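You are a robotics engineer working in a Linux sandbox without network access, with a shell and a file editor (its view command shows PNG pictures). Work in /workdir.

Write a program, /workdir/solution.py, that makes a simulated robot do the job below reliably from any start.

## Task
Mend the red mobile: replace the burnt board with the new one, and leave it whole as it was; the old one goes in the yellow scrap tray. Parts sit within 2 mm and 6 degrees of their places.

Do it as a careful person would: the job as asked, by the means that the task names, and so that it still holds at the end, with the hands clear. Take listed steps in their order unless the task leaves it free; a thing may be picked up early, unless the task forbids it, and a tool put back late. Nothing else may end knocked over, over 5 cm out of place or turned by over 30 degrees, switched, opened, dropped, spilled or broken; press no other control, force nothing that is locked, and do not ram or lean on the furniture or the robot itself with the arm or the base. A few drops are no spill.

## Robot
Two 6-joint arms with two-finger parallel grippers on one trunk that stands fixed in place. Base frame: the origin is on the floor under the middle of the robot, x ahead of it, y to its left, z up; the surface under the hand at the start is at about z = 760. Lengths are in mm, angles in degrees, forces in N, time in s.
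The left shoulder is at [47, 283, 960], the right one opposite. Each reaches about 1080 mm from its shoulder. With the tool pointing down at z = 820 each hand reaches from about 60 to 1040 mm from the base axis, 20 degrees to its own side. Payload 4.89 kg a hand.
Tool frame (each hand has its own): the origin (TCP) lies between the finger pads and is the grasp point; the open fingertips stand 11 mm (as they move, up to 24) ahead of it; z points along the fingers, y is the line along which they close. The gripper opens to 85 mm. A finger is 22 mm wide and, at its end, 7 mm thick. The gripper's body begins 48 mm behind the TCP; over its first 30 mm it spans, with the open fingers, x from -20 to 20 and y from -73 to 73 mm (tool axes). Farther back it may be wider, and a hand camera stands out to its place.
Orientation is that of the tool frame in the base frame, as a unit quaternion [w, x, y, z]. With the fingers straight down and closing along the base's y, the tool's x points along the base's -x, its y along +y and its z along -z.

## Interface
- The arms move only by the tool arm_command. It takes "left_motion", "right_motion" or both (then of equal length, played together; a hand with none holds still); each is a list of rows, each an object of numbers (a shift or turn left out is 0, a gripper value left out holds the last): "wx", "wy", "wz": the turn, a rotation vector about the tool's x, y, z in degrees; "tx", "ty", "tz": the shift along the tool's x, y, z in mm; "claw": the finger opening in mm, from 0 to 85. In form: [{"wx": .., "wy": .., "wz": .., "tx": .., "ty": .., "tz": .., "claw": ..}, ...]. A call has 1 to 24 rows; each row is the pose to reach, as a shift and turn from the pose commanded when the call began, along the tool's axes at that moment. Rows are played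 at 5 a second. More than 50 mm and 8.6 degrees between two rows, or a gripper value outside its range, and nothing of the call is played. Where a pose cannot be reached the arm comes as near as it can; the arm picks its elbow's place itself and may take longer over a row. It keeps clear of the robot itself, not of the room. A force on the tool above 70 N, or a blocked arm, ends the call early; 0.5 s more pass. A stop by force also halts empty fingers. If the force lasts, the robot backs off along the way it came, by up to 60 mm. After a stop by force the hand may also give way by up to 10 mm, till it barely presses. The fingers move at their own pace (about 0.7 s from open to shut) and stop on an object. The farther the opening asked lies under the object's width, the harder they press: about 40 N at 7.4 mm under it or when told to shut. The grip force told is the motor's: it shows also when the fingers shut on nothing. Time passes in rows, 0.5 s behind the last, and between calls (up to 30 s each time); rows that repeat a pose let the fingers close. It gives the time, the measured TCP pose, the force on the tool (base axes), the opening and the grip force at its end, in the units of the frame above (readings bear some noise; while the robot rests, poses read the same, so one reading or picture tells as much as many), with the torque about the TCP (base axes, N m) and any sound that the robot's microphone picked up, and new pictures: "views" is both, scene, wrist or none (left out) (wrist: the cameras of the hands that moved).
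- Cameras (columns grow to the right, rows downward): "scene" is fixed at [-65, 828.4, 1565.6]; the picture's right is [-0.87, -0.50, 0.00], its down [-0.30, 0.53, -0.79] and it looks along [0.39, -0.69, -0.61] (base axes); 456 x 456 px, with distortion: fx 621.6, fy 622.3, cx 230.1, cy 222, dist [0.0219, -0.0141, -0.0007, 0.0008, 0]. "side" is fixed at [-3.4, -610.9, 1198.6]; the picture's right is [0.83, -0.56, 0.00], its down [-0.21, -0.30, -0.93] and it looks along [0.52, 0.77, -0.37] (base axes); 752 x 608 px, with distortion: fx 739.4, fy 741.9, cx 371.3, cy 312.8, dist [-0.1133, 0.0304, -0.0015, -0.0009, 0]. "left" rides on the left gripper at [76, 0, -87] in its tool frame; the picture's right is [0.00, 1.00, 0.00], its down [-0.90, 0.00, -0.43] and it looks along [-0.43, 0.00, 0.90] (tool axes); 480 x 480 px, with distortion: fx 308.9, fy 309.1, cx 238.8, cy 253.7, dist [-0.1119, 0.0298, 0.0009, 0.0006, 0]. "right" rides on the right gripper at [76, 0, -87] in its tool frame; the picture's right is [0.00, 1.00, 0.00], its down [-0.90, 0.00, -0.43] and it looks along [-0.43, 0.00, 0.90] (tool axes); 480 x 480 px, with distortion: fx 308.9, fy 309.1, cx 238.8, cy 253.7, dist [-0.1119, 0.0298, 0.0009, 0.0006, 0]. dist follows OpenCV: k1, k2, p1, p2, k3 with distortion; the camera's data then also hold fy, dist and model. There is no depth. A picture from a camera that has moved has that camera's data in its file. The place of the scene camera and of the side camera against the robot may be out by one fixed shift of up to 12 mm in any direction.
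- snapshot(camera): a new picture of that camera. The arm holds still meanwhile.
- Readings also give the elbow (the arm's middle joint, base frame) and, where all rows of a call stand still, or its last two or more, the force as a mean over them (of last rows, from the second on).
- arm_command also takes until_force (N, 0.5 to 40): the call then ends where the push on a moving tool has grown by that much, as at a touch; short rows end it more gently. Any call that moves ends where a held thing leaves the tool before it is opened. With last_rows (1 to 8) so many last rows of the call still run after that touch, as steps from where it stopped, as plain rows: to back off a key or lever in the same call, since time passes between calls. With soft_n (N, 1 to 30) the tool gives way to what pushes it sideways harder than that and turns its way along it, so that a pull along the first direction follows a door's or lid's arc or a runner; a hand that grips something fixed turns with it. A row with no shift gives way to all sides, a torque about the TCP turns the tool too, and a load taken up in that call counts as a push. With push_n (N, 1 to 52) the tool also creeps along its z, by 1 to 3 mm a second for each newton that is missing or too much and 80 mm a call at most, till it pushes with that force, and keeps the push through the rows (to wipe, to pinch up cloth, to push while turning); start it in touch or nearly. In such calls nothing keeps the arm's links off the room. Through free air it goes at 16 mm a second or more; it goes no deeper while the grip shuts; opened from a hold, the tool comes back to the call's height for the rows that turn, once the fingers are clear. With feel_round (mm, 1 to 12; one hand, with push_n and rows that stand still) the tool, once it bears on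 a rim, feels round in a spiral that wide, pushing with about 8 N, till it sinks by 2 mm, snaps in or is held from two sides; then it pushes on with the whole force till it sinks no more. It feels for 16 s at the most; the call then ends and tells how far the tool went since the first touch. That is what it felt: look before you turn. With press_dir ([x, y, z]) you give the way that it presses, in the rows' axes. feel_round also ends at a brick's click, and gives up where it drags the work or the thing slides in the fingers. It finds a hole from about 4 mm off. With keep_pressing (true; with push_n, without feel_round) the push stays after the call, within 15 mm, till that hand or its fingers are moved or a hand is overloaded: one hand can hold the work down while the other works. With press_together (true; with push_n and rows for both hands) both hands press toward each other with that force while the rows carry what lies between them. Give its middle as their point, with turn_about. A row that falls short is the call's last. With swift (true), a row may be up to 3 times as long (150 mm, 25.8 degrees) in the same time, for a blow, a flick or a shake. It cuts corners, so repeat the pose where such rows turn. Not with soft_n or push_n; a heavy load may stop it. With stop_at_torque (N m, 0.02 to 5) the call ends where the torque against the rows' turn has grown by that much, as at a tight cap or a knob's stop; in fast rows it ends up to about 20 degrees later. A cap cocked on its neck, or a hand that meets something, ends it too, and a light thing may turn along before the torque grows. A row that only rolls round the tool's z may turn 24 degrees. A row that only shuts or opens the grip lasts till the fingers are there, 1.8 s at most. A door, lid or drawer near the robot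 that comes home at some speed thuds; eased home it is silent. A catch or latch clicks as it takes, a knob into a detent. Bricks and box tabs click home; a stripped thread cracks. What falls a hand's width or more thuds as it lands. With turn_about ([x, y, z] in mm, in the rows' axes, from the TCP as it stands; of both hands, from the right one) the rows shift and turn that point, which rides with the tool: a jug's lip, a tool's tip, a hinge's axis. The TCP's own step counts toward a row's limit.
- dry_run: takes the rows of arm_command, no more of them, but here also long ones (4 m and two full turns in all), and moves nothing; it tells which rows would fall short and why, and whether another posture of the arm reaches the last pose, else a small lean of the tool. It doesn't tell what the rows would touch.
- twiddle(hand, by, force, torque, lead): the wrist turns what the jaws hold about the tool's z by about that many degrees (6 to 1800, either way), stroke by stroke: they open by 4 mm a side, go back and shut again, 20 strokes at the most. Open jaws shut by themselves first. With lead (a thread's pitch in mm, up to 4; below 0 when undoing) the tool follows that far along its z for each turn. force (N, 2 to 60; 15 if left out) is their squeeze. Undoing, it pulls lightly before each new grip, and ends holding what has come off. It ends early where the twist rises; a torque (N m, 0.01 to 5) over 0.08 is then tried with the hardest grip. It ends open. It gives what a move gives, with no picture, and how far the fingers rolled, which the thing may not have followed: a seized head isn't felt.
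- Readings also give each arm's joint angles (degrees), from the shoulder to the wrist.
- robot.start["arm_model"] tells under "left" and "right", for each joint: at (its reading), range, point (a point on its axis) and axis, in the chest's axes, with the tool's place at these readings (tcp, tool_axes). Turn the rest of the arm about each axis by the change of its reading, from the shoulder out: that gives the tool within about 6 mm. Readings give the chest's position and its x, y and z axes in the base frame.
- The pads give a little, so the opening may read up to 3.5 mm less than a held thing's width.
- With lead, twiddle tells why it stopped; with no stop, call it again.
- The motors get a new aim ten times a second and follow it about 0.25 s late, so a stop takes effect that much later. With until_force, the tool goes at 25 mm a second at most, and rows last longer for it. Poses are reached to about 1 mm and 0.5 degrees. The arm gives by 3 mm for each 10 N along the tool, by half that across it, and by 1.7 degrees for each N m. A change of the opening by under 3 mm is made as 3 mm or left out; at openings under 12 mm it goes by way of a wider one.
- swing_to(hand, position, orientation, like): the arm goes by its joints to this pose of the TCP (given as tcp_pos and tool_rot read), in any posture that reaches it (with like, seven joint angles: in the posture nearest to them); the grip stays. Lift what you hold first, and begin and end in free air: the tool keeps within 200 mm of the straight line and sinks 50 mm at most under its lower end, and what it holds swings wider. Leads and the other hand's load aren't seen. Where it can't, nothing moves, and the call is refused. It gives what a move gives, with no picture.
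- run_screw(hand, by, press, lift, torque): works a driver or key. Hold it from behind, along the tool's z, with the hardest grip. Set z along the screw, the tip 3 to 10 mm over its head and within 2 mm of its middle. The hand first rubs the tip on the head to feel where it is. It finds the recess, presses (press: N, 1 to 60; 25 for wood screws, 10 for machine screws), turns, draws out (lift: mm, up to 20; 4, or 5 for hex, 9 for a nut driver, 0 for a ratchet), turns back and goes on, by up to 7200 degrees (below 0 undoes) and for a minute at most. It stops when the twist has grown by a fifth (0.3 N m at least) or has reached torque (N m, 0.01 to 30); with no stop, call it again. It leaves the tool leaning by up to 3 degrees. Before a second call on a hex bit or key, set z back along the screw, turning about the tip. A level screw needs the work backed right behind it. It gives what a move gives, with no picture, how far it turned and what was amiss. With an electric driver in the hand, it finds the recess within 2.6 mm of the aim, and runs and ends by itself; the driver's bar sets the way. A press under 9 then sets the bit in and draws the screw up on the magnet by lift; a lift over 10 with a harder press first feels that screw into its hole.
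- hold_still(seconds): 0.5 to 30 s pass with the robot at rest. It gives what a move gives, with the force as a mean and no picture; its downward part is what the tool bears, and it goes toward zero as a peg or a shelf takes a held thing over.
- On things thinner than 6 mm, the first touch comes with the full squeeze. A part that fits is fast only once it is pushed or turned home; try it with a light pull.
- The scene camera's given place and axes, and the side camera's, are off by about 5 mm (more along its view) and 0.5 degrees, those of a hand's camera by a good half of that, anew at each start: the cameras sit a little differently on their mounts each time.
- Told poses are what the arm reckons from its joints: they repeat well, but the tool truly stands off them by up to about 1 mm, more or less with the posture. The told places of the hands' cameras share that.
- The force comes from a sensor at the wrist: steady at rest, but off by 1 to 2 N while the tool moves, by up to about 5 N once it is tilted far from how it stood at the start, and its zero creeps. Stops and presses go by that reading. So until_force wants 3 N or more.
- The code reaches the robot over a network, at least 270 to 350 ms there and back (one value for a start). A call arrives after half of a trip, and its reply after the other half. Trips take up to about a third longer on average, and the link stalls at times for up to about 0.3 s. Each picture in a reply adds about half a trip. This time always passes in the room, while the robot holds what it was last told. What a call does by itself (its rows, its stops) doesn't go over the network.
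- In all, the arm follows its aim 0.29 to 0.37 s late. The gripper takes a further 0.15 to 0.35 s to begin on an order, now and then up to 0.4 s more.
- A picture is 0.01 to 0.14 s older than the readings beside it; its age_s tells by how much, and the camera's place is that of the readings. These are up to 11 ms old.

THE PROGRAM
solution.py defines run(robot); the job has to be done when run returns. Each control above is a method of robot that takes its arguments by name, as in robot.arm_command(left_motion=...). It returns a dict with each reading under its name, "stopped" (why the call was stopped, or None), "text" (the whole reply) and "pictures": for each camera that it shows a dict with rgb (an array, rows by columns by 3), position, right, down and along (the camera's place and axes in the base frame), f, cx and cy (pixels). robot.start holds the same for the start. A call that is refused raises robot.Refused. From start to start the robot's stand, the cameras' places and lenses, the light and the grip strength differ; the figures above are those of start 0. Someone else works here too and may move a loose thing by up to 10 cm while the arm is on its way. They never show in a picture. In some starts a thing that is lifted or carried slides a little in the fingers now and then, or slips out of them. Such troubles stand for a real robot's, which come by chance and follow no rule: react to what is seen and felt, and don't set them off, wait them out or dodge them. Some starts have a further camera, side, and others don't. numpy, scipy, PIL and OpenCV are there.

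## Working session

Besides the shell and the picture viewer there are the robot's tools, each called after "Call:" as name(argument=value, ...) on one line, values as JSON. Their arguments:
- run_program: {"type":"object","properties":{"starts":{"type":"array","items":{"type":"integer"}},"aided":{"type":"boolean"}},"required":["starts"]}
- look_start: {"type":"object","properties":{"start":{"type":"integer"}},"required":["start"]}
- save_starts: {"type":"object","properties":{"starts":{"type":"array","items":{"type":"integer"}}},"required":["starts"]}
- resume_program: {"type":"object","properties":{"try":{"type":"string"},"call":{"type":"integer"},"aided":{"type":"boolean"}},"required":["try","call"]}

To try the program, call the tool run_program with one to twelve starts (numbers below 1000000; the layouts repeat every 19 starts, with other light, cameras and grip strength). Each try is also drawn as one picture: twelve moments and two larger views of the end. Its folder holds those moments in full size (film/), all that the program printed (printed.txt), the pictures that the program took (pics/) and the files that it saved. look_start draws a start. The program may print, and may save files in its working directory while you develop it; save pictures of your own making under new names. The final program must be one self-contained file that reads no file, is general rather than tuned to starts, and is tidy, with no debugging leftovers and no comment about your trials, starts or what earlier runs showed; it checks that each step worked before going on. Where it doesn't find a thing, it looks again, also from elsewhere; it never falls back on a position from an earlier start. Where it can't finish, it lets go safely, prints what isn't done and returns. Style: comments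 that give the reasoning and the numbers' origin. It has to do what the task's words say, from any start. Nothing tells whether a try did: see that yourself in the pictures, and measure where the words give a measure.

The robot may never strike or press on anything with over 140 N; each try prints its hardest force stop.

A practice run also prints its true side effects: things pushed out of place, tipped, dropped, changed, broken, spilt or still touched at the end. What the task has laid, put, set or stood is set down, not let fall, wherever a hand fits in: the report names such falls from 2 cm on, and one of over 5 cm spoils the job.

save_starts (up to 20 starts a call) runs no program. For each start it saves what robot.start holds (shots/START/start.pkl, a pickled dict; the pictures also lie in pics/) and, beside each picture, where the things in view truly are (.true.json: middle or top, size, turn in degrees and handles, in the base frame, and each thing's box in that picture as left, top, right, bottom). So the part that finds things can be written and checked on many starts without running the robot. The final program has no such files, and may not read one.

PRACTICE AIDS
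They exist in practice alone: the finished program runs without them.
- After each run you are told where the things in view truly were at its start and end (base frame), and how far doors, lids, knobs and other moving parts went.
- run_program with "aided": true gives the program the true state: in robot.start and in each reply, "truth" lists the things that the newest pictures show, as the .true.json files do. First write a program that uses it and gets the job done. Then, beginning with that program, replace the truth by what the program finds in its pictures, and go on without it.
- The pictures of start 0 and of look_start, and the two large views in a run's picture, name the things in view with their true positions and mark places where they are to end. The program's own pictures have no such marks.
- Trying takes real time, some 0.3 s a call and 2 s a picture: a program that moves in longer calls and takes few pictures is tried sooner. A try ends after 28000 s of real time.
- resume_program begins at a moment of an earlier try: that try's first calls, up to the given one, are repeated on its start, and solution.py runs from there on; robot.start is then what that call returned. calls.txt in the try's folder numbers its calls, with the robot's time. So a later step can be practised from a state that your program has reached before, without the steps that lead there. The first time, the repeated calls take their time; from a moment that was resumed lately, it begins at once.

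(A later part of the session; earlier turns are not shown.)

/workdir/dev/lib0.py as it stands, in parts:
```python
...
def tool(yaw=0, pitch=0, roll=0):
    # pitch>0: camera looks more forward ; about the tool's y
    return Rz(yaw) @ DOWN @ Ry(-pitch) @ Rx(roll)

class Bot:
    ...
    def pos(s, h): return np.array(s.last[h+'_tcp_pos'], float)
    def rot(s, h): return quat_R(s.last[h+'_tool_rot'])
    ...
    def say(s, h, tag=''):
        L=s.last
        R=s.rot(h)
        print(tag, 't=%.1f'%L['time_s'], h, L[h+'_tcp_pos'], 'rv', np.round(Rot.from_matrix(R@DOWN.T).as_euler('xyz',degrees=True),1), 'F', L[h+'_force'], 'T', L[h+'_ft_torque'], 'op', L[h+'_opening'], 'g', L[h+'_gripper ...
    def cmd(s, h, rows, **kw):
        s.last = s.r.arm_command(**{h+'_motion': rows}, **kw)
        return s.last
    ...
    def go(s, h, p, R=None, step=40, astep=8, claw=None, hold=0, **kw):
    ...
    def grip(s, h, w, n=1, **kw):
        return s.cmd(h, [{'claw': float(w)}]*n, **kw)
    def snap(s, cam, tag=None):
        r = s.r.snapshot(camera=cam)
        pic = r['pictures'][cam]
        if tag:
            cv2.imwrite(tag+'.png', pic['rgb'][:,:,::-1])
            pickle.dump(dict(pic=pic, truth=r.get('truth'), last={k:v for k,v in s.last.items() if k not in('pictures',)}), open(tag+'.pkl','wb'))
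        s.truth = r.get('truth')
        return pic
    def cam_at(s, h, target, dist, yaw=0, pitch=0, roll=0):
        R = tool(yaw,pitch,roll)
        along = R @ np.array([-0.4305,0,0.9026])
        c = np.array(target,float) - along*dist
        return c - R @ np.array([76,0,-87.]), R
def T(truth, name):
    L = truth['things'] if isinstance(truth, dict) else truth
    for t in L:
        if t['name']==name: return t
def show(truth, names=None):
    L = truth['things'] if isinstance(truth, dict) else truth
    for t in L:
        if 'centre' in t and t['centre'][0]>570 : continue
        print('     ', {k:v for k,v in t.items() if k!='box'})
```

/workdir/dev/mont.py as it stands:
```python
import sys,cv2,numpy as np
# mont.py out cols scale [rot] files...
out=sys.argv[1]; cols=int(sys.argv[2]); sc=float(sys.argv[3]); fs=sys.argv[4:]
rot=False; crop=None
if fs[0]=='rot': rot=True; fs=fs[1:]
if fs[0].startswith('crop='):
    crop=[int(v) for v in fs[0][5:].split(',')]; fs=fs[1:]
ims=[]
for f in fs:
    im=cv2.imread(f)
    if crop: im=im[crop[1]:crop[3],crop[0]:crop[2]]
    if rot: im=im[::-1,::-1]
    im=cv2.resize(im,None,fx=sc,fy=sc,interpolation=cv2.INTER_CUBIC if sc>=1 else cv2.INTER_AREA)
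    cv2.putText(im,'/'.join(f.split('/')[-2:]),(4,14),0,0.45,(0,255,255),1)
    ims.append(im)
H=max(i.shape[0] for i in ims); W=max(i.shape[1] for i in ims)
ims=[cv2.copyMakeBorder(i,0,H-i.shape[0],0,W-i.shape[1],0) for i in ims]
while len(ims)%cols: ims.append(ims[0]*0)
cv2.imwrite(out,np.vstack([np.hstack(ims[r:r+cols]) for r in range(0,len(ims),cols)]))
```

View /workdir/z.png

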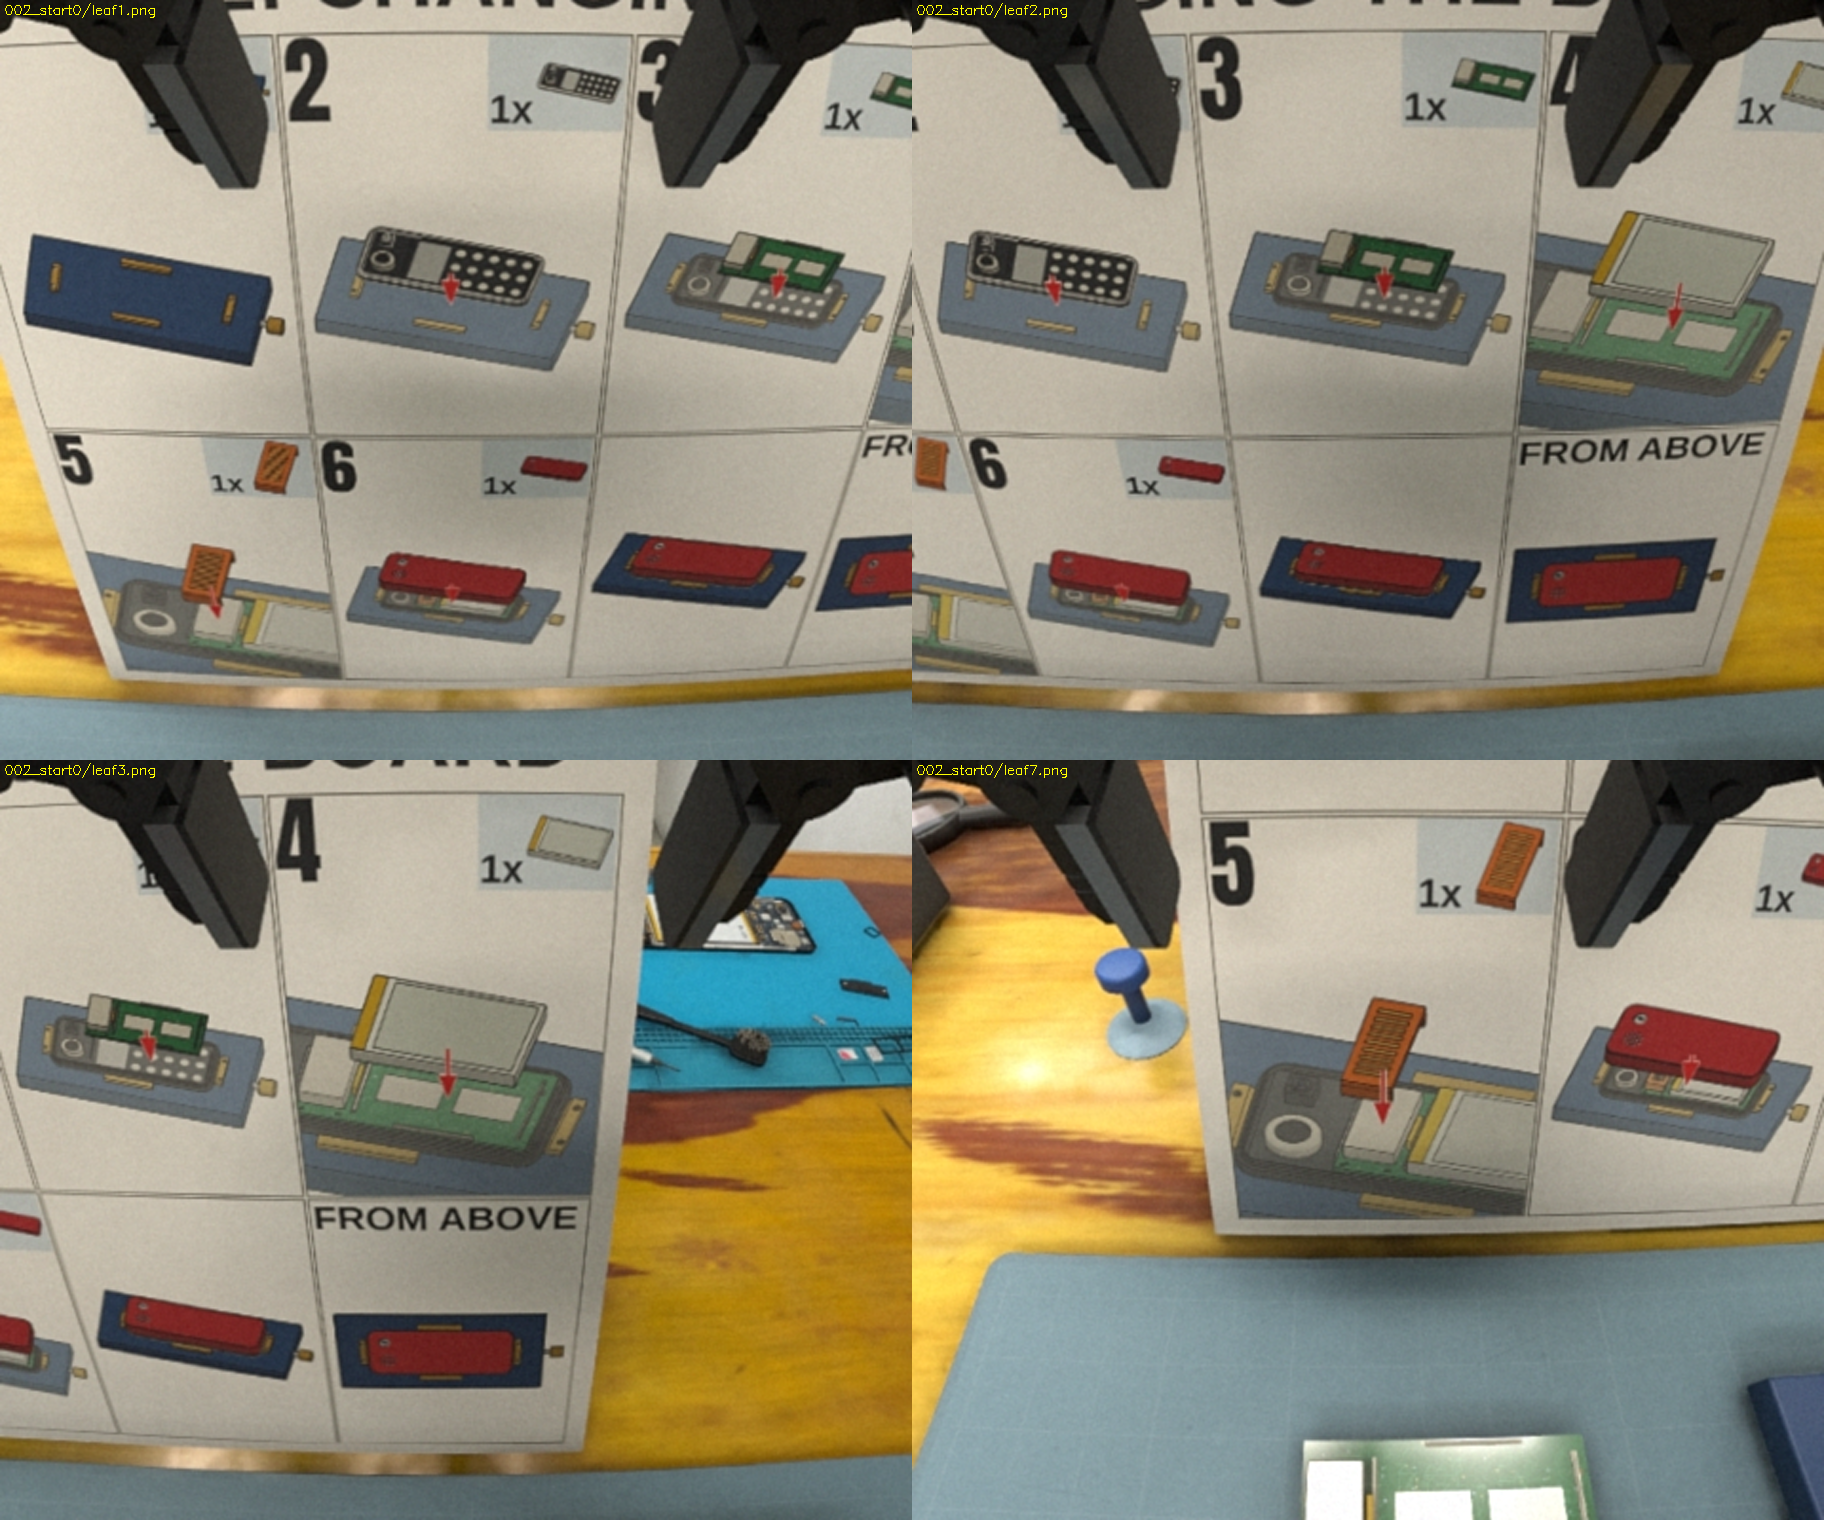

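View /workdir/z2.png

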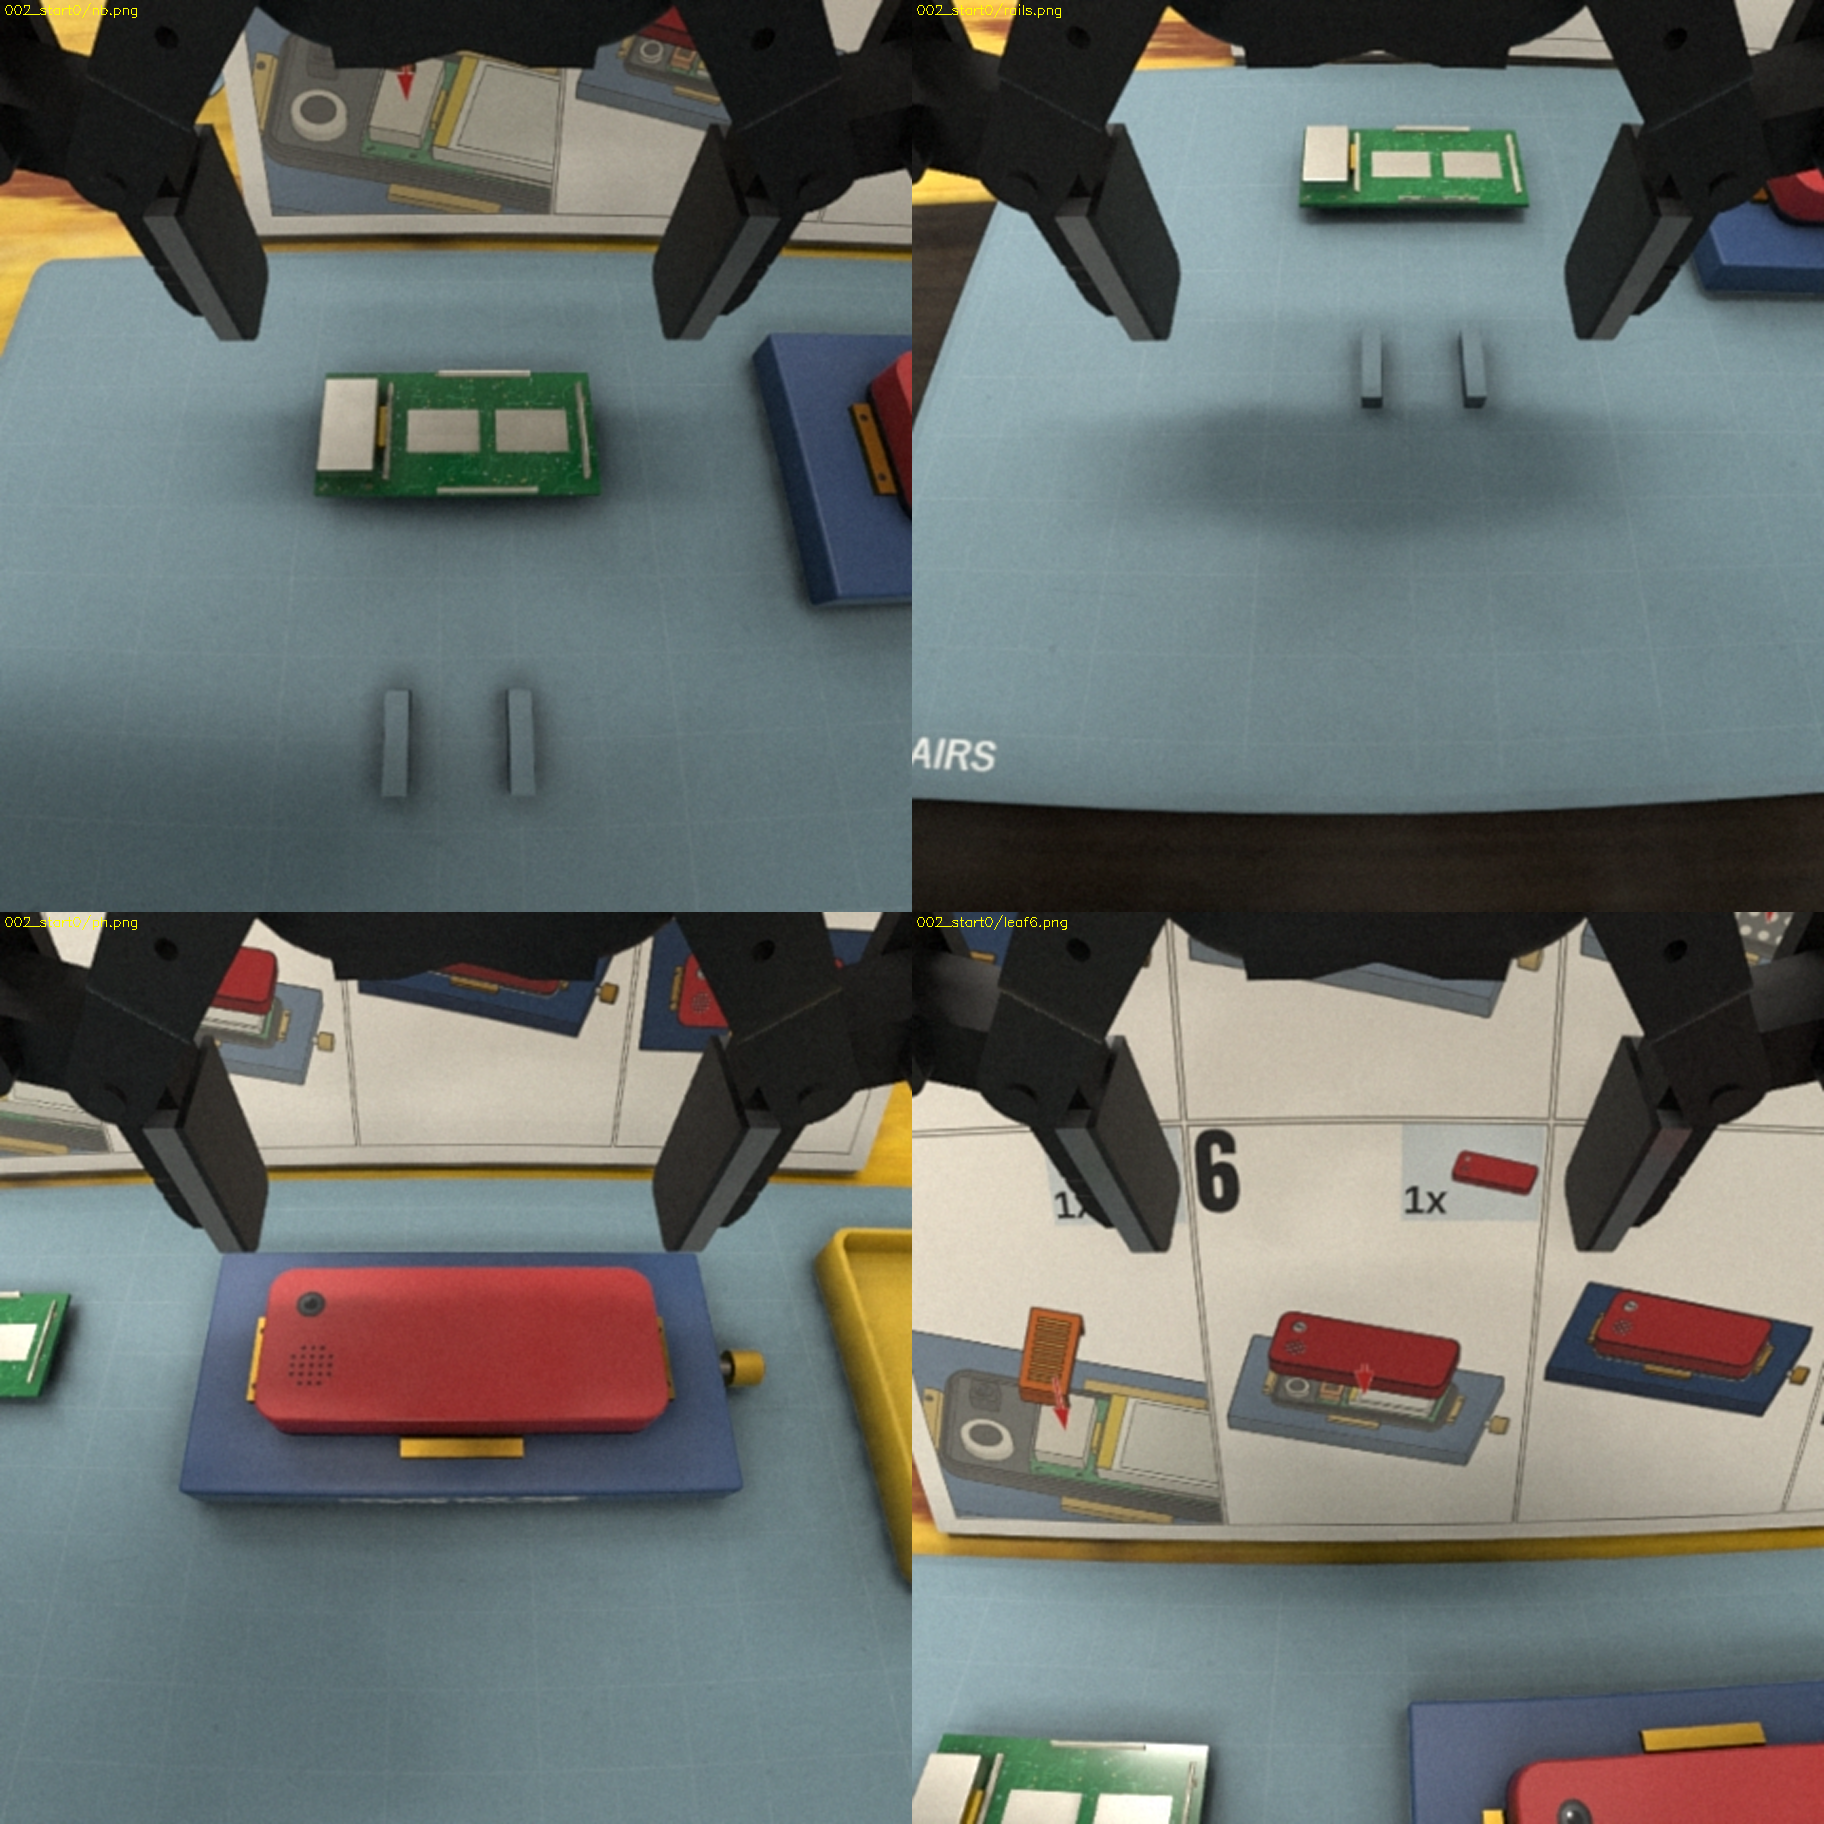

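```bash
cd /workdir/dev && cat > e2.py <<'EOF'
def run(robot):
    b = Bot(robot)
    ph = np.array(T(robot.start['truth'],'battery cover')['centre'])
    x0,y0 = ph[:2]
    h='left'
    b.go('right', [x0+20,y0-420,1100])
    R=tool(-90)
    b.go(h, [x0-40, y0+100, 1060], R); b.say(h)
    b.go(h, [x0-100, y0+20, 810], R); b.say(h)
    for w in [85,60,47,38,25,14]:
        b.go(h, [x0-100, y0+20, 797], R, claw=w, hold=4); b.say(h,'free')
        b.snap(h,'w%d'%w)
        b.go(h, [x0-100, y0+20, 770], R, step=1.2, until_force=3); b.say(h,'touch')
        b.last=robot.hold_still(seconds=0.5); b.say(h,'still')
    b.go(h, [x0-100, y0+20, 850], R, claw=70)
    b.go(h, [x0, y0, 850], R, hold=1)
    b.snap(h,'over'); 
    b.go(h, [x0, y0, 810.5], R, hold=1); b.say(h)
    b.snap(h,'pre')
    b.grip(h,42,1); b.say(h)
    b.grip(h,0,1); b.say(h)
    b.snap(h,'held'); show(b.truth)
    for k in range(10):
        b.cmd(h,[{'tz':-1.5},{'tz':-1.5},{'tz':-1.5}]); b.say(h)
    b.snap(h,'lift'); show(b.truth)
    print(b.last['text'])
EOF
cat lib0.py e2.py > ../solution.py
```

```text
(no output)
```

Call:
run_program(starts=[0], aided=true)

```text
start 0: the program ran to its end; ended at 79 s after 46 calls; force stops 0; side effects: kp cover is still touched; picture: runs/003_start0/film.png
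truly, at the start (base frame, mm): new board middle [415.0, 215.0, 777.0], turned -90.0 degrees; keypad shell middle [405.0, 40.0, 787.0], turned -90.0 degrees; battery cover middle [405.0, 40.0, 792.0], turned -90.0 degrees; yellow scrap tray top [395.0, -165.0, 770.0], turned -90.0 degrees; leaflet middle [595.0, 80.0, 893.0], turned -90.0 degrees; suction cup middle [600.0, 340.0, 781.0], turned 90.0 degrees; scrap tray middle [395.0, -165.0, 775.0], turned -90.0 degrees; phone holder middle [405.0, 33.0, 775.0], turned -90.0 degrees; precision screwdriver middle [736.0, -177.0, 770.0], turned 61.0 degrees; screwdriver swivel cap middle [766.0, -125.0, 770.0], turned to -0.0 degrees (shut 0.0, open 360.0); cleaning brush middle [762.0, -217.0, 772.0], turned 63.0 degrees; job board middle [355.0, 40.0, 766.0], turned -90.0 degrees; inner frame middle [785.0, -58.0, 766.0], turned -1.0 degrees; back cover middle [789.0, -55.0, 761.0], turned 1.0 degrees; pry tool middle [824.0, -160.0, 763.0], turned 54.0 degrees; sim card middle [730.0, -355.0, 762.0], turned 92.0 degrees
truly, at the end (base frame, mm): new board middle [415.0, 215.0, 777.0], turned -90.0 degrees; keypad shell middle [405.0, 40.0, 787.0], turned -90.0 degrees; battery cover middle [404.0, 40.0, 807.0], turned -90.0 degrees; burnt board middle [405.0, 28.0, 790.0], turned -90.0 degrees; yellow scrap tray top [395.0, -165.0, 770.0], turned -90.0 degrees; phone holder middle [405.0, 33.0, 775.0], turned -90.0 degrees; job board middle [355.0, 40.0, 766.0], turned -90.0 degrees; leaflet middle [595.0, 80.0, 893.0], turned -90.0 degrees; scrap tray middle [395.0, -165.0, 775.0], turned -90.0 degrees; suction cup middle [600.0, 340.0, 781.0], turned 90.0 degrees; picture frame middle [503.0, -626.0,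 818.0], turned 90.0 degrees; picture frame strut middle [425.0, -626.0, 798.0], turned to 0.0 degrees (shut -88.0, open 0.0); inner frame middle [785.0, -58.0, 766.0], turned -1.0 degrees; precision screwdriver middle [736.0, -177.0, 770.0], turned 61.0 degrees; screwdriver swivel cap middle [766.0, -125.0, 770.0], turned to -0.0 degrees (shut 0.0, open 360.0); back cover middle [789.0, -55.0, 761.0], turned 1.0 degrees
truly, parts that move: screwdriver swivel cap turns from 0 (shut) to 360 (open) degrees: -0 at the start, -0 to -0 on the way, -0 at the end; picture frame strut turns from -88 (shut) to 0 (open) degrees: 0 at the start, 0 to 0 on the way, 0 at the end
 [  0.   -0.2 -90.1] F [0.4, -0.1, 0.2] T [0.03, 0.06, 0.0] op 46.8 g 38.3 stop None {"left joints allow a turn about the tool's z of": [110.0, -230.0]}
 t=76.2 left [404.7, 39.5, 823.9] rv [  0.   -0.2 -90.1] F [0.1, 0.3, -0.1] T [-0.03, 0.01, -0.01] op 46.8 g 38.5 stop None {"left joints allow a turn about the tool's z of": [110.0, -230.0]}
 t=77.8 left [404.6, 39.7, 825.9] rv [  0.   -0.2 -90.1] F [0.6, -0.2, 0.2] T [0.03, 0.1, -0.01] op 46.8 g 39.1 stop None {"left joints allow a turn about the tool's z of": [110.0, -230.0]}
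      {'name': 'new board', 'centre': [415.0, 215.0, 777.0], 'size': [78.0, 38.0, 8.0], 'yaw': -90.0, 'tilt': 0, 'foot_top_z': [773.0, 780.0]}
      {'name': 'keypad shell', 'centre': [405.0, 40.0, 787.0], 'size': [112.0, 47.0, 9.0], 'yaw': -90.0, 'tilt': 0, 'foot_top_z': [782.0, 791.0]}
      {'name': 'battery cover', 'centre': [404.0, 40.0, 807.0], 'size': [112.0, 47.0, 11.0], 'yaw': -90.0, 'tilt': 0, 'foot_top_z': [801.0, 813.0]}
      {'name': 'yellow scrap tray', 'top': [395.0, -165.0, 770.0], 'size': [140.0, 110.0], 'yaw': -90.0}
      {'name': 'phone holder', 'centre': [405.0, 33.0, 775.0], 'size': [175.0, 80.0, 19.0], 'yaw': -90.0, 'tilt': 0, 'foot_top_z': [766.0, 785.0]}
      {'name': 'job board', 'centre': [355.0, 40.0, 766.0], 'size': [660.0, 270.0, 13.0], 'yaw': -90.0, 'tilt': 0, 'foot_top_z': [760.0, 773.0]}
      {'name': 'scrap tray', 'centre': [395.0, -165.0, 775.0], 'size': [150.0, 120.0, 18.0], 'yaw': -90.0, 'tilt': 0, 'foot_top_z': [766.0, 784.0]}
      {'name': 'picture frame', 'centre': [503.0, -626.0, 818.0], 'size': [343.0, 255.0, 14.0], 'yaw': 90.0, 'tilt': 24, 'foot_top_z': [760.0, 876.0]}
time_s: 77.8
left_tcp_pos: [404.6, 39.7, 825.9]
left_tool_rot: [0.001, 0.708, 0.707, -0.001]
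left_force: [0.6, -0.2, 0.2]
left_mean force: [0.4, -0.12, 0.18]
left_ft_torque: [0.03, 0.1, -0.01]
left_opening: 46.8
left_gripper_force: 39.1
left_joint angles: [32.7, 18.7, 0.0, 120.0, 138.8, 89.9, -57.4]
left_elbow: [171.1, 340.0, 1362.0]
right_tcp_pos: [424.8, -379.8, 1100.2]
right_tool_rot: [0.001, 0.0, 1.0, 0.001]
right_force: [0.2, 0.3, 0.1]
right_mean force: [0.12, 0.18, 0.13]
right_ft_torque: [-0.06, 0.02, -0.02]
right_opening: 85.2
right_gripper_force: 0.0
right_joint angles: [-15.2, -20.7, 0.0, 113.0, 92.3, 89.9, -15.2]
right_elbow: [-83.1, -374.2, 1357.1]
left joints allow a turn about the tool's z of: [110.0, -230.0]
chest position: [-0.0, -0.1, 960.1]
chest axes: [[1.0, 0.0, 0.0], [0.0, 1.0, 0.0], [0.0, 0.0, 1.0]]
```

```bash
cd /workdir; R=runs/003_start0; grep -v "'name'" $R/printed.txt | sed 's/{"left joints.*//' | cut -c1-260| head -50; python3 dev/mont.py z.png 3 1.3 rot $R/w85.png $R/w38.png $R/over.png $R/pre.png $R/held.png $R/lift.png; cat $R/calls.txt | tail -3
```

```text
 t=5.7 left [365.0, 139.7, 1059.6] rv [ -0.    0.2 -90.3] F [0.0, 1.1, 0.6] T [-0.15, 0.01, 0.01] op 85.2 g 0.0 stop None 
 t=8.1 left [305.2, 59.4, 809.9] rv [ -0.1   0.2 -89.7] F [0.7, -0.2, 0.9] T [0.03, 0.09, 0.01] op 85.2 g 0.0 stop None 
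free t=10.1 left [305.4, 59.9, 797.6] rv [  0.2  -0.4 -90.2] F [0.1, 0.6, 0.6] T [-0.09, 0.01, 0.01] op 85.2 g 0.0 stop None 
   stopped: stopped in row 20 (left hand): the force on the tool changed by as much as was asked; the commanded pose now lies on the row's line, as far along as the tool got
touch t=15.6 left [305.2, 60.3, 776.8] rv [  0.    0.  -90.2] F [0.6, 1.6, 0.9] T [-0.23, 0.11, 0.01] op 85.2 g 0.0 stop stopped in row 20 (left hand): the force on the tool changed by as much as was asked; the commanded pose now lies on the row's line, as far
still t=16.9 left [305.3, 60.3, 776.9] rv [  0.    0.  -90.2] F [0.5, 1.2, 1.1] T [-0.17, 0.1, 0.01] op 85.2 g 0.1 stop None {}
free t=18.9 left [304.9, 60.2, 796.7] rv [ -0.2   0.  -89.7] F [0.6, -0.1, 0.6] T [0.01, 0.09, -0.01] op 60.4 g 0.0 stop None 
   stopped: stopped in row 13 (left hand): the force on the tool changed by as much as was asked; the commanded pose now lies on the row's line, as far along as the tool got
touch t=22.9 left [304.7, 59.8, 784.9] rv [  0.    0.  -89.7] F [0.1, 0.6, 0.9] T [-0.09, 0.01, 0.02] op 60.4 g 0.3 stop stopped in row 13 (left hand): the force on the tool changed by as much as was asked; the commanded pose now lies on the row's line, as far
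still t=24.3 left [304.7, 59.8, 784.9] rv [  0.    0.  -89.7] F [0.1, 0.8, 0.8] T [-0.11, 0.0, 0.02] op 60.4 g 0.1 stop None {}
free t=26.3 left [304.6, 60.0, 797.0] rv [  0.    0.  -90.2] F [0.2, 0.7, 0.5] T [-0.09, 0.02, 0.0] op 47.2 g 0.0 stop None 
   stopped: stopped in row 11 (left hand): the force on the tool changed by as much as was asked; the commanded pose now lies on the row's line, as far along as the tool got
touch t=29.8 left [305.4, 60.1, 787.4] rv [  0.    0.  -90.2] F [0.3, 0.8, 1.1] T [-0.11, 0.05, 0.01] op 47.2 g 0.1 stop stopped in row 11 (left hand): the force on the tool changed by as much as was asked; the commanded pose now lies on the row's line, as far
still t=31.2 left [305.4, 60.1, 787.4] rv [  0.    0.  -90.2] F [0.4, 0.7, 0.8] T [-0.09, 0.07, 0.02] op 47.2 g 0.0 stop None {}
free t=33.1 left [305.2, 60.2, 796.8] rv [  0.    0.  -90.2] F [0.5, 1.0, 0.9] T [-0.14, 0.08, -0.01] op 38.4 g 0.2 stop None 
   stopped: stopped in row 10 (left hand): the force on the tool changed by as much as was asked; the commanded pose now lies on the row's line, as far along as the tool got
touch t=36.5 left [305.3, 60.2, 788.8] rv [  0.    0.  -90.2] F [-0.6, 0.5, 1.7] T [-0.08, -0.09, 0.0] op 38.4 g 0.1 stop stopped in row 10 (left hand): the force on the tool changed by as much as was asked; the commanded pose now lies on the row's line, as fa
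still t=37.9 left [305.3, 60.1, 788.8] rv [  0.    0.  -90.2] F [-0.2, 0.5, 1.4] T [-0.05, -0.03, 0.01] op 38.4 g 0.1 stop None {}
free t=39.9 left [304.2, 59.7, 797.1] rv [  0.    0.  -89.7] F [0.2, 0.8, 0.4] T [-0.11, 0.02, 0.0] op 25.2 g 0.1 stop None 
   stopped: stopped in row 8 (left hand): the force on the tool changed by as much as was asked; the commanded pose now lies on the row's line, as far along as the tool got
touch t=42.9 left [304.9, 59.4, 790.0] rv [  0.    0.  -89.7] F [-0.2, 0.3, 1.1] T [-0.09, -0.02, 0.01] op 25.2 g 0.2 stop stopped in row 8 (left hand): the force on the tool changed by as much as was asked; the commanded pose now lies on the row's line, as fa
still t=44.2 left [305.0, 59.4, 790.0] rv [  0.    0.  -89.7] F [-0.2, 0.5, 1.3] T [-0.06, 0.01, 0.02] op 25.2 g 0.1 stop None {}
free t=46.3 left [304.6, 60.1, 796.9] rv [  0.    0.  -90.2] F [0.6, 0.8, 1.4] T [-0.12, 0.09, -0.01] op 14.4 g 0.0 stop None 
   stopped: stopped in row 8 (left hand): the force on the tool changed by as much as was asked; the commanded pose now lies on the row's line, as far along as the tool got
touch t=49.4 left [304.7, 60.5, 790.2] rv [  0.    0.  -90.2] F [0.1, 0.6, 1.5] T [-0.08, 0.01, 0.0] op 14.4 g 0.1 stop stopped in row 8 (left hand): the force on the tool changed by as much as was asked; the commanded pose now lies on the row's line, as far a
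still t=50.7 left [304.7, 60.5, 790.2] rv [  0.    0.  -90.2] F [0.0, 0.8, 1.4] T [-0.1, 0.01, 0.0] op 14.4 g 0.3 stop None {}
 t=56.6 left [404.4, 39.1, 810.7] rv [  0.    0.  -90.2] F [-0.2, 0.5, 0.7] T [-0.08, -0.02, 0.01] op 70.8 g 0.0 stop None 
 t=59.6 left [405.0, 39.4, 810.8] rv [ -0.1  -0.1 -90.2] F [2.0, -1.7, -0.2] T [-0.15, -0.04, 0.02] op 47.2 g 19.0 stop None 
 t=61.2 left [405.0, 39.4, 810.9] rv [  0.1  -0.1 -90.2] F [1.9, -1.8, 0.0] T [-0.11, -0.04, 0.02] op 46.8 g 38.3 stop None 
 t=63.4 left [405.0, 39.4, 810.9] rv [  0.2  -0.2 -90.1] F [2.1, -2.1, -2.8] T [-0.12, -0.13, 0.02] op 46.8 g 38.6 stop None 
 t=65.0 left [404.9, 39.5, 813.9] rv [  0.1  -0.1 -90.1] F [0.9, 0.8, 0.7] T [-0.13, 0.08, 0.0] op 46.8 g 38.0 stop None 
 t=66.5 left [404.9, 39.6, 815.1] rv [  0.   -0.2 -90.1] F [0.5, 1.4, 0.6] T [-0.2, 0.06, 0.0] op 46.8 g 38.6 stop None 
 t=68.2 left [404.9, 39.5, 816.4] rv [  0.   -0.2 -90.1] F [0.8, 0.4, 0.5] T [-0.06, 0.11, 0.0] op 46.8 g 38.4 stop None 
 t=69.8 left [404.8, 39.4, 818.2] rv [  0.1  -0.1 -90.1] F [0.3, 0.8, 0.6] T [-0.09, 0.04, -0.01] op 46.8 g 38.3 stop None 
 t=71.4 left [404.5, 39.6, 819.2] rv [  0.   -0.2 -90.1] F [0.4, -0.1, -0.2] T [0.02, 0.06, -0.01] op 46.8 g 38.5 stop None 
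 t=73.0 left [404.7, 39.6, 821.2] rv [  0.1  -0.1 -90.1] F [0.2, -0.1, 0.6] T [0.02, 0.03, -0.01] op 46.8 g 38.8 stop None 
 t=74.6 left [404.6, 39.7, 822.9] rv [  0.   -0.2 -90.1] F [0.4, -0.1, 0.2] T [0.03, 0.06, 0.0] op 46.8 g 38.3 stop None 
 t=76.2 left [404.7, 39.5, 823.9] rv [  0.   -0.2 -90.1] F [0.1, 0.3, -0.1] T [-0.03, 0.01, -0.01] op 46.8 g 38.5 stop None 
 t=77.8 left [404.6, 39.7, 825.9] rv [  0.   -0.2 -90.1] F [0.6, -0.2, 0.2] T [0.03, 0.1, -0.01] op 46.8 g 39.1 stop None 
time_s: 77.8
left_tcp_pos: [404.6, 39.7, 825.9]
left_tool_rot: [0.001, 0.708, 0.707, -0.001]
left_force: [0.6, -0.2, 0.2]
left_mean force: [0.4, -0.12, 0.18]
left_ft_torque: [0.03, 0.1, -0.01]
left_opening: 46.8
left_gripper_force: 39.1
left_joint angles: [32.7, 18.7, 0.0, 120.0, 138.8, 89.9, -57.4]
left_elbow: [171.1, 340.0, 1362.0]
right_tcp_pos: [424.8, -379.8, 1100.2]
44 76.2 s arm_command
45 77.8 s arm_command
46 78.2 s snapshot
```

View /workdir/z.png

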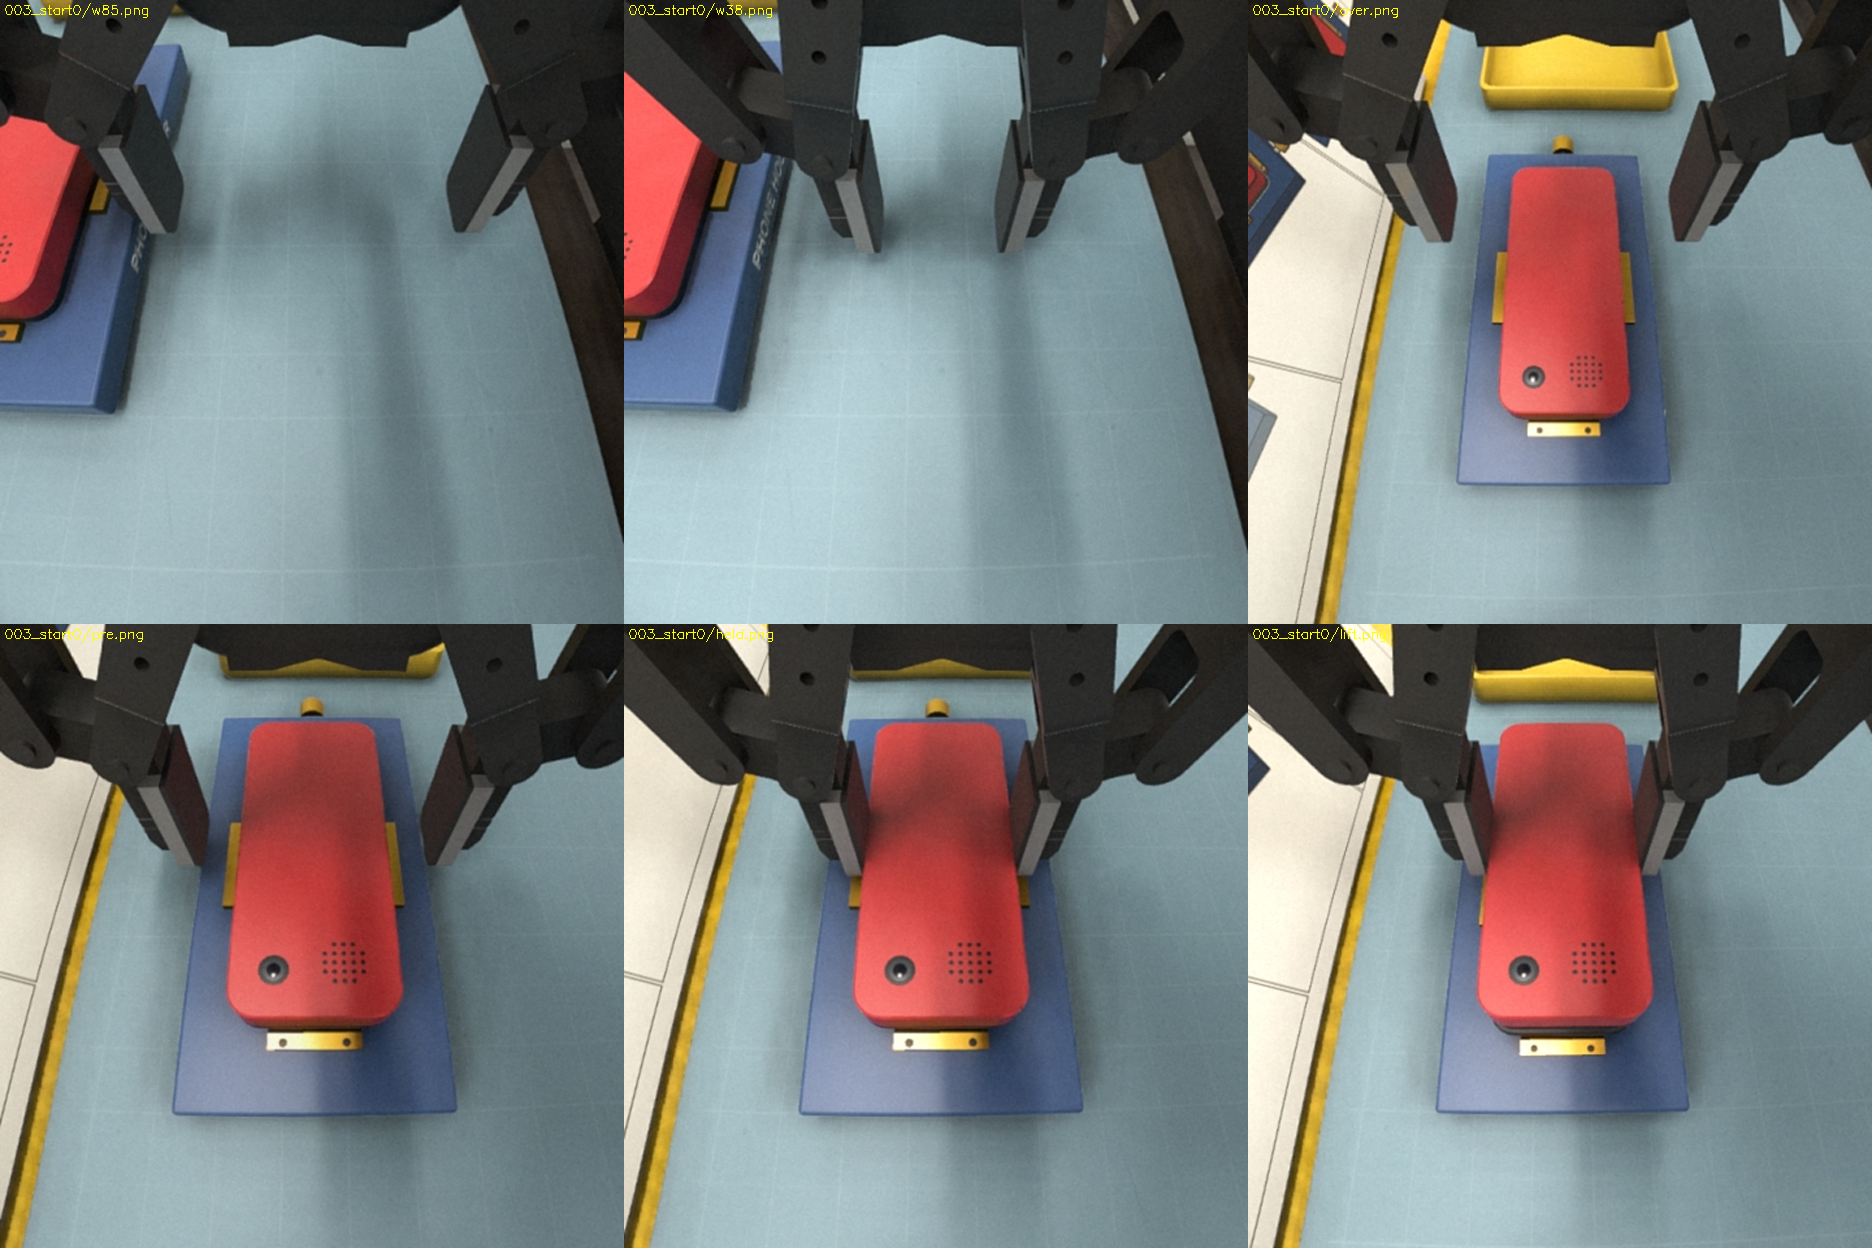

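View /workdir/runs/003_start0/film.png

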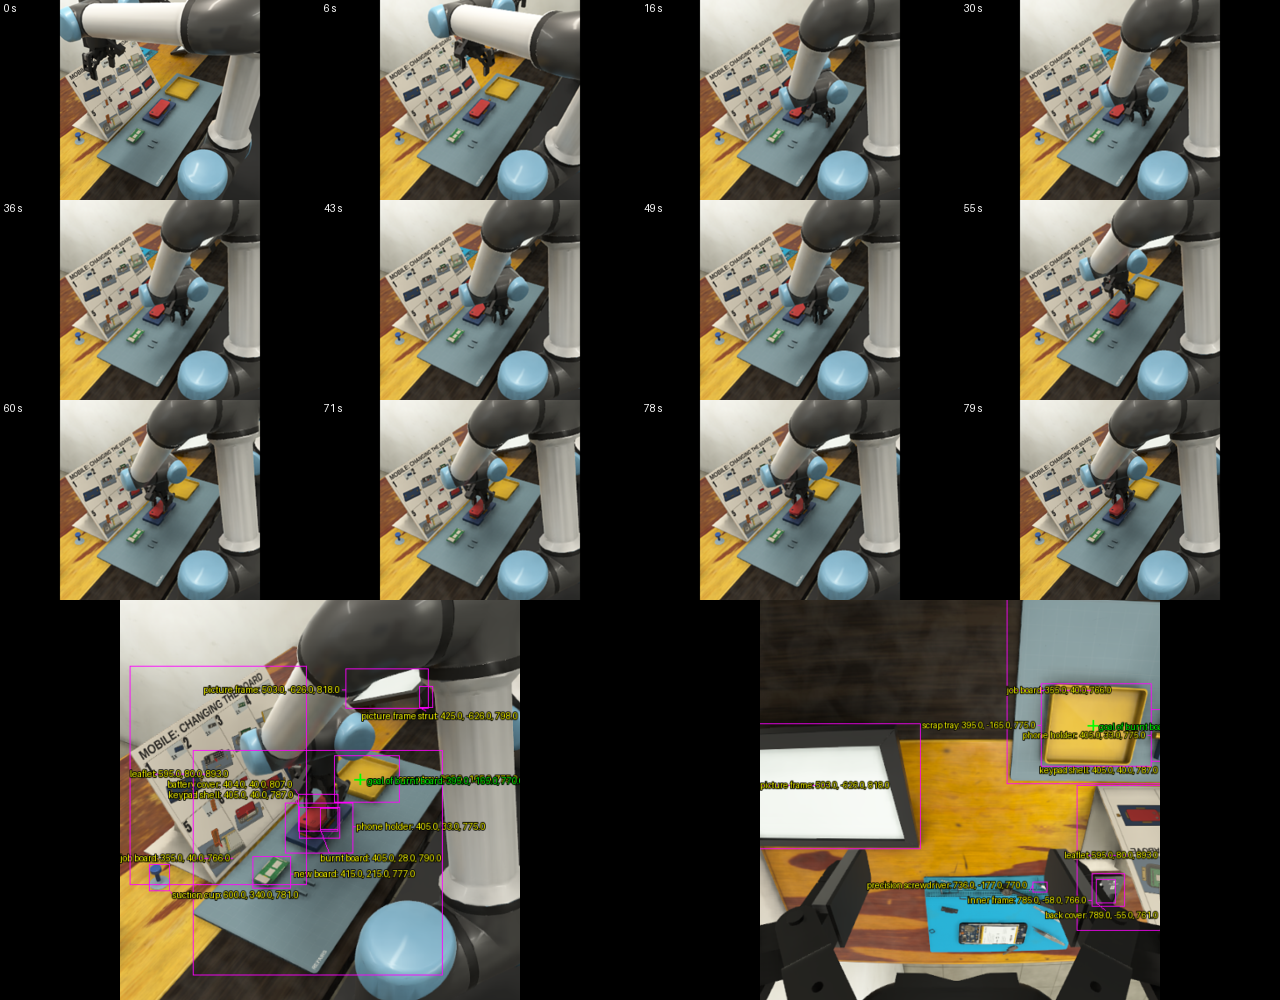

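```bash
cd /workdir/dev && cat > e3.py <<'EOF'
def run(robot):
    b = Bot(robot)
    x0,y0 = 405,40
    h='left'
    R=tool(-90)
    b.go(h,[x0,y0,850],R)
    b.go(h,[x0-115,y0-40,850],R)
    b.go(h,[x0-115,y0-40,797],R)
    b.go(h,[x0-115,y0-40,785],R,step=1,until_force=3); b.say(h)
    b.grip(h,58); b.say(h)
    b.go(h,[x0-115,y0-40,850],R)
    b.grip(h,85)
    for nm,t,d,yaw,pitch in [('a',[x0,y0,795],135,-90,0),('b',[x0,y0+20,795],135,-90,-25),('c',[x0,y0+20,795],135,-90,25),('d',[x0,y0+20,795],140,-45,10),('e',[x0,y0,795],135,0,0),('f',[x0,y0+20,795],135,0,20),('g',[x0,y0,795],135,0,-25),('h',[x0,y0,795],135,90,0),('i',[x0,y0+20,795],135,90,25)]:
        p,R=b.cam_at(h,t,d,yaw,pitch)
        if abs(Rot.from_matrix(R@b.rot(h).T).as_rotvec(degrees=True)[2])>30:
            b.go(h,b.pos(h)+[0,0,30])
            b.go(h,p+[0,0,30],R)
        b.go(h,p,R,hold=1); b.say(h)
        b.snap(h,nm); 
        if nm=='a': show(b.truth)
    b.snap('side','side')
EOF
cat lib0.py e3.py > ../solution.py
```

```text
(no output)
```

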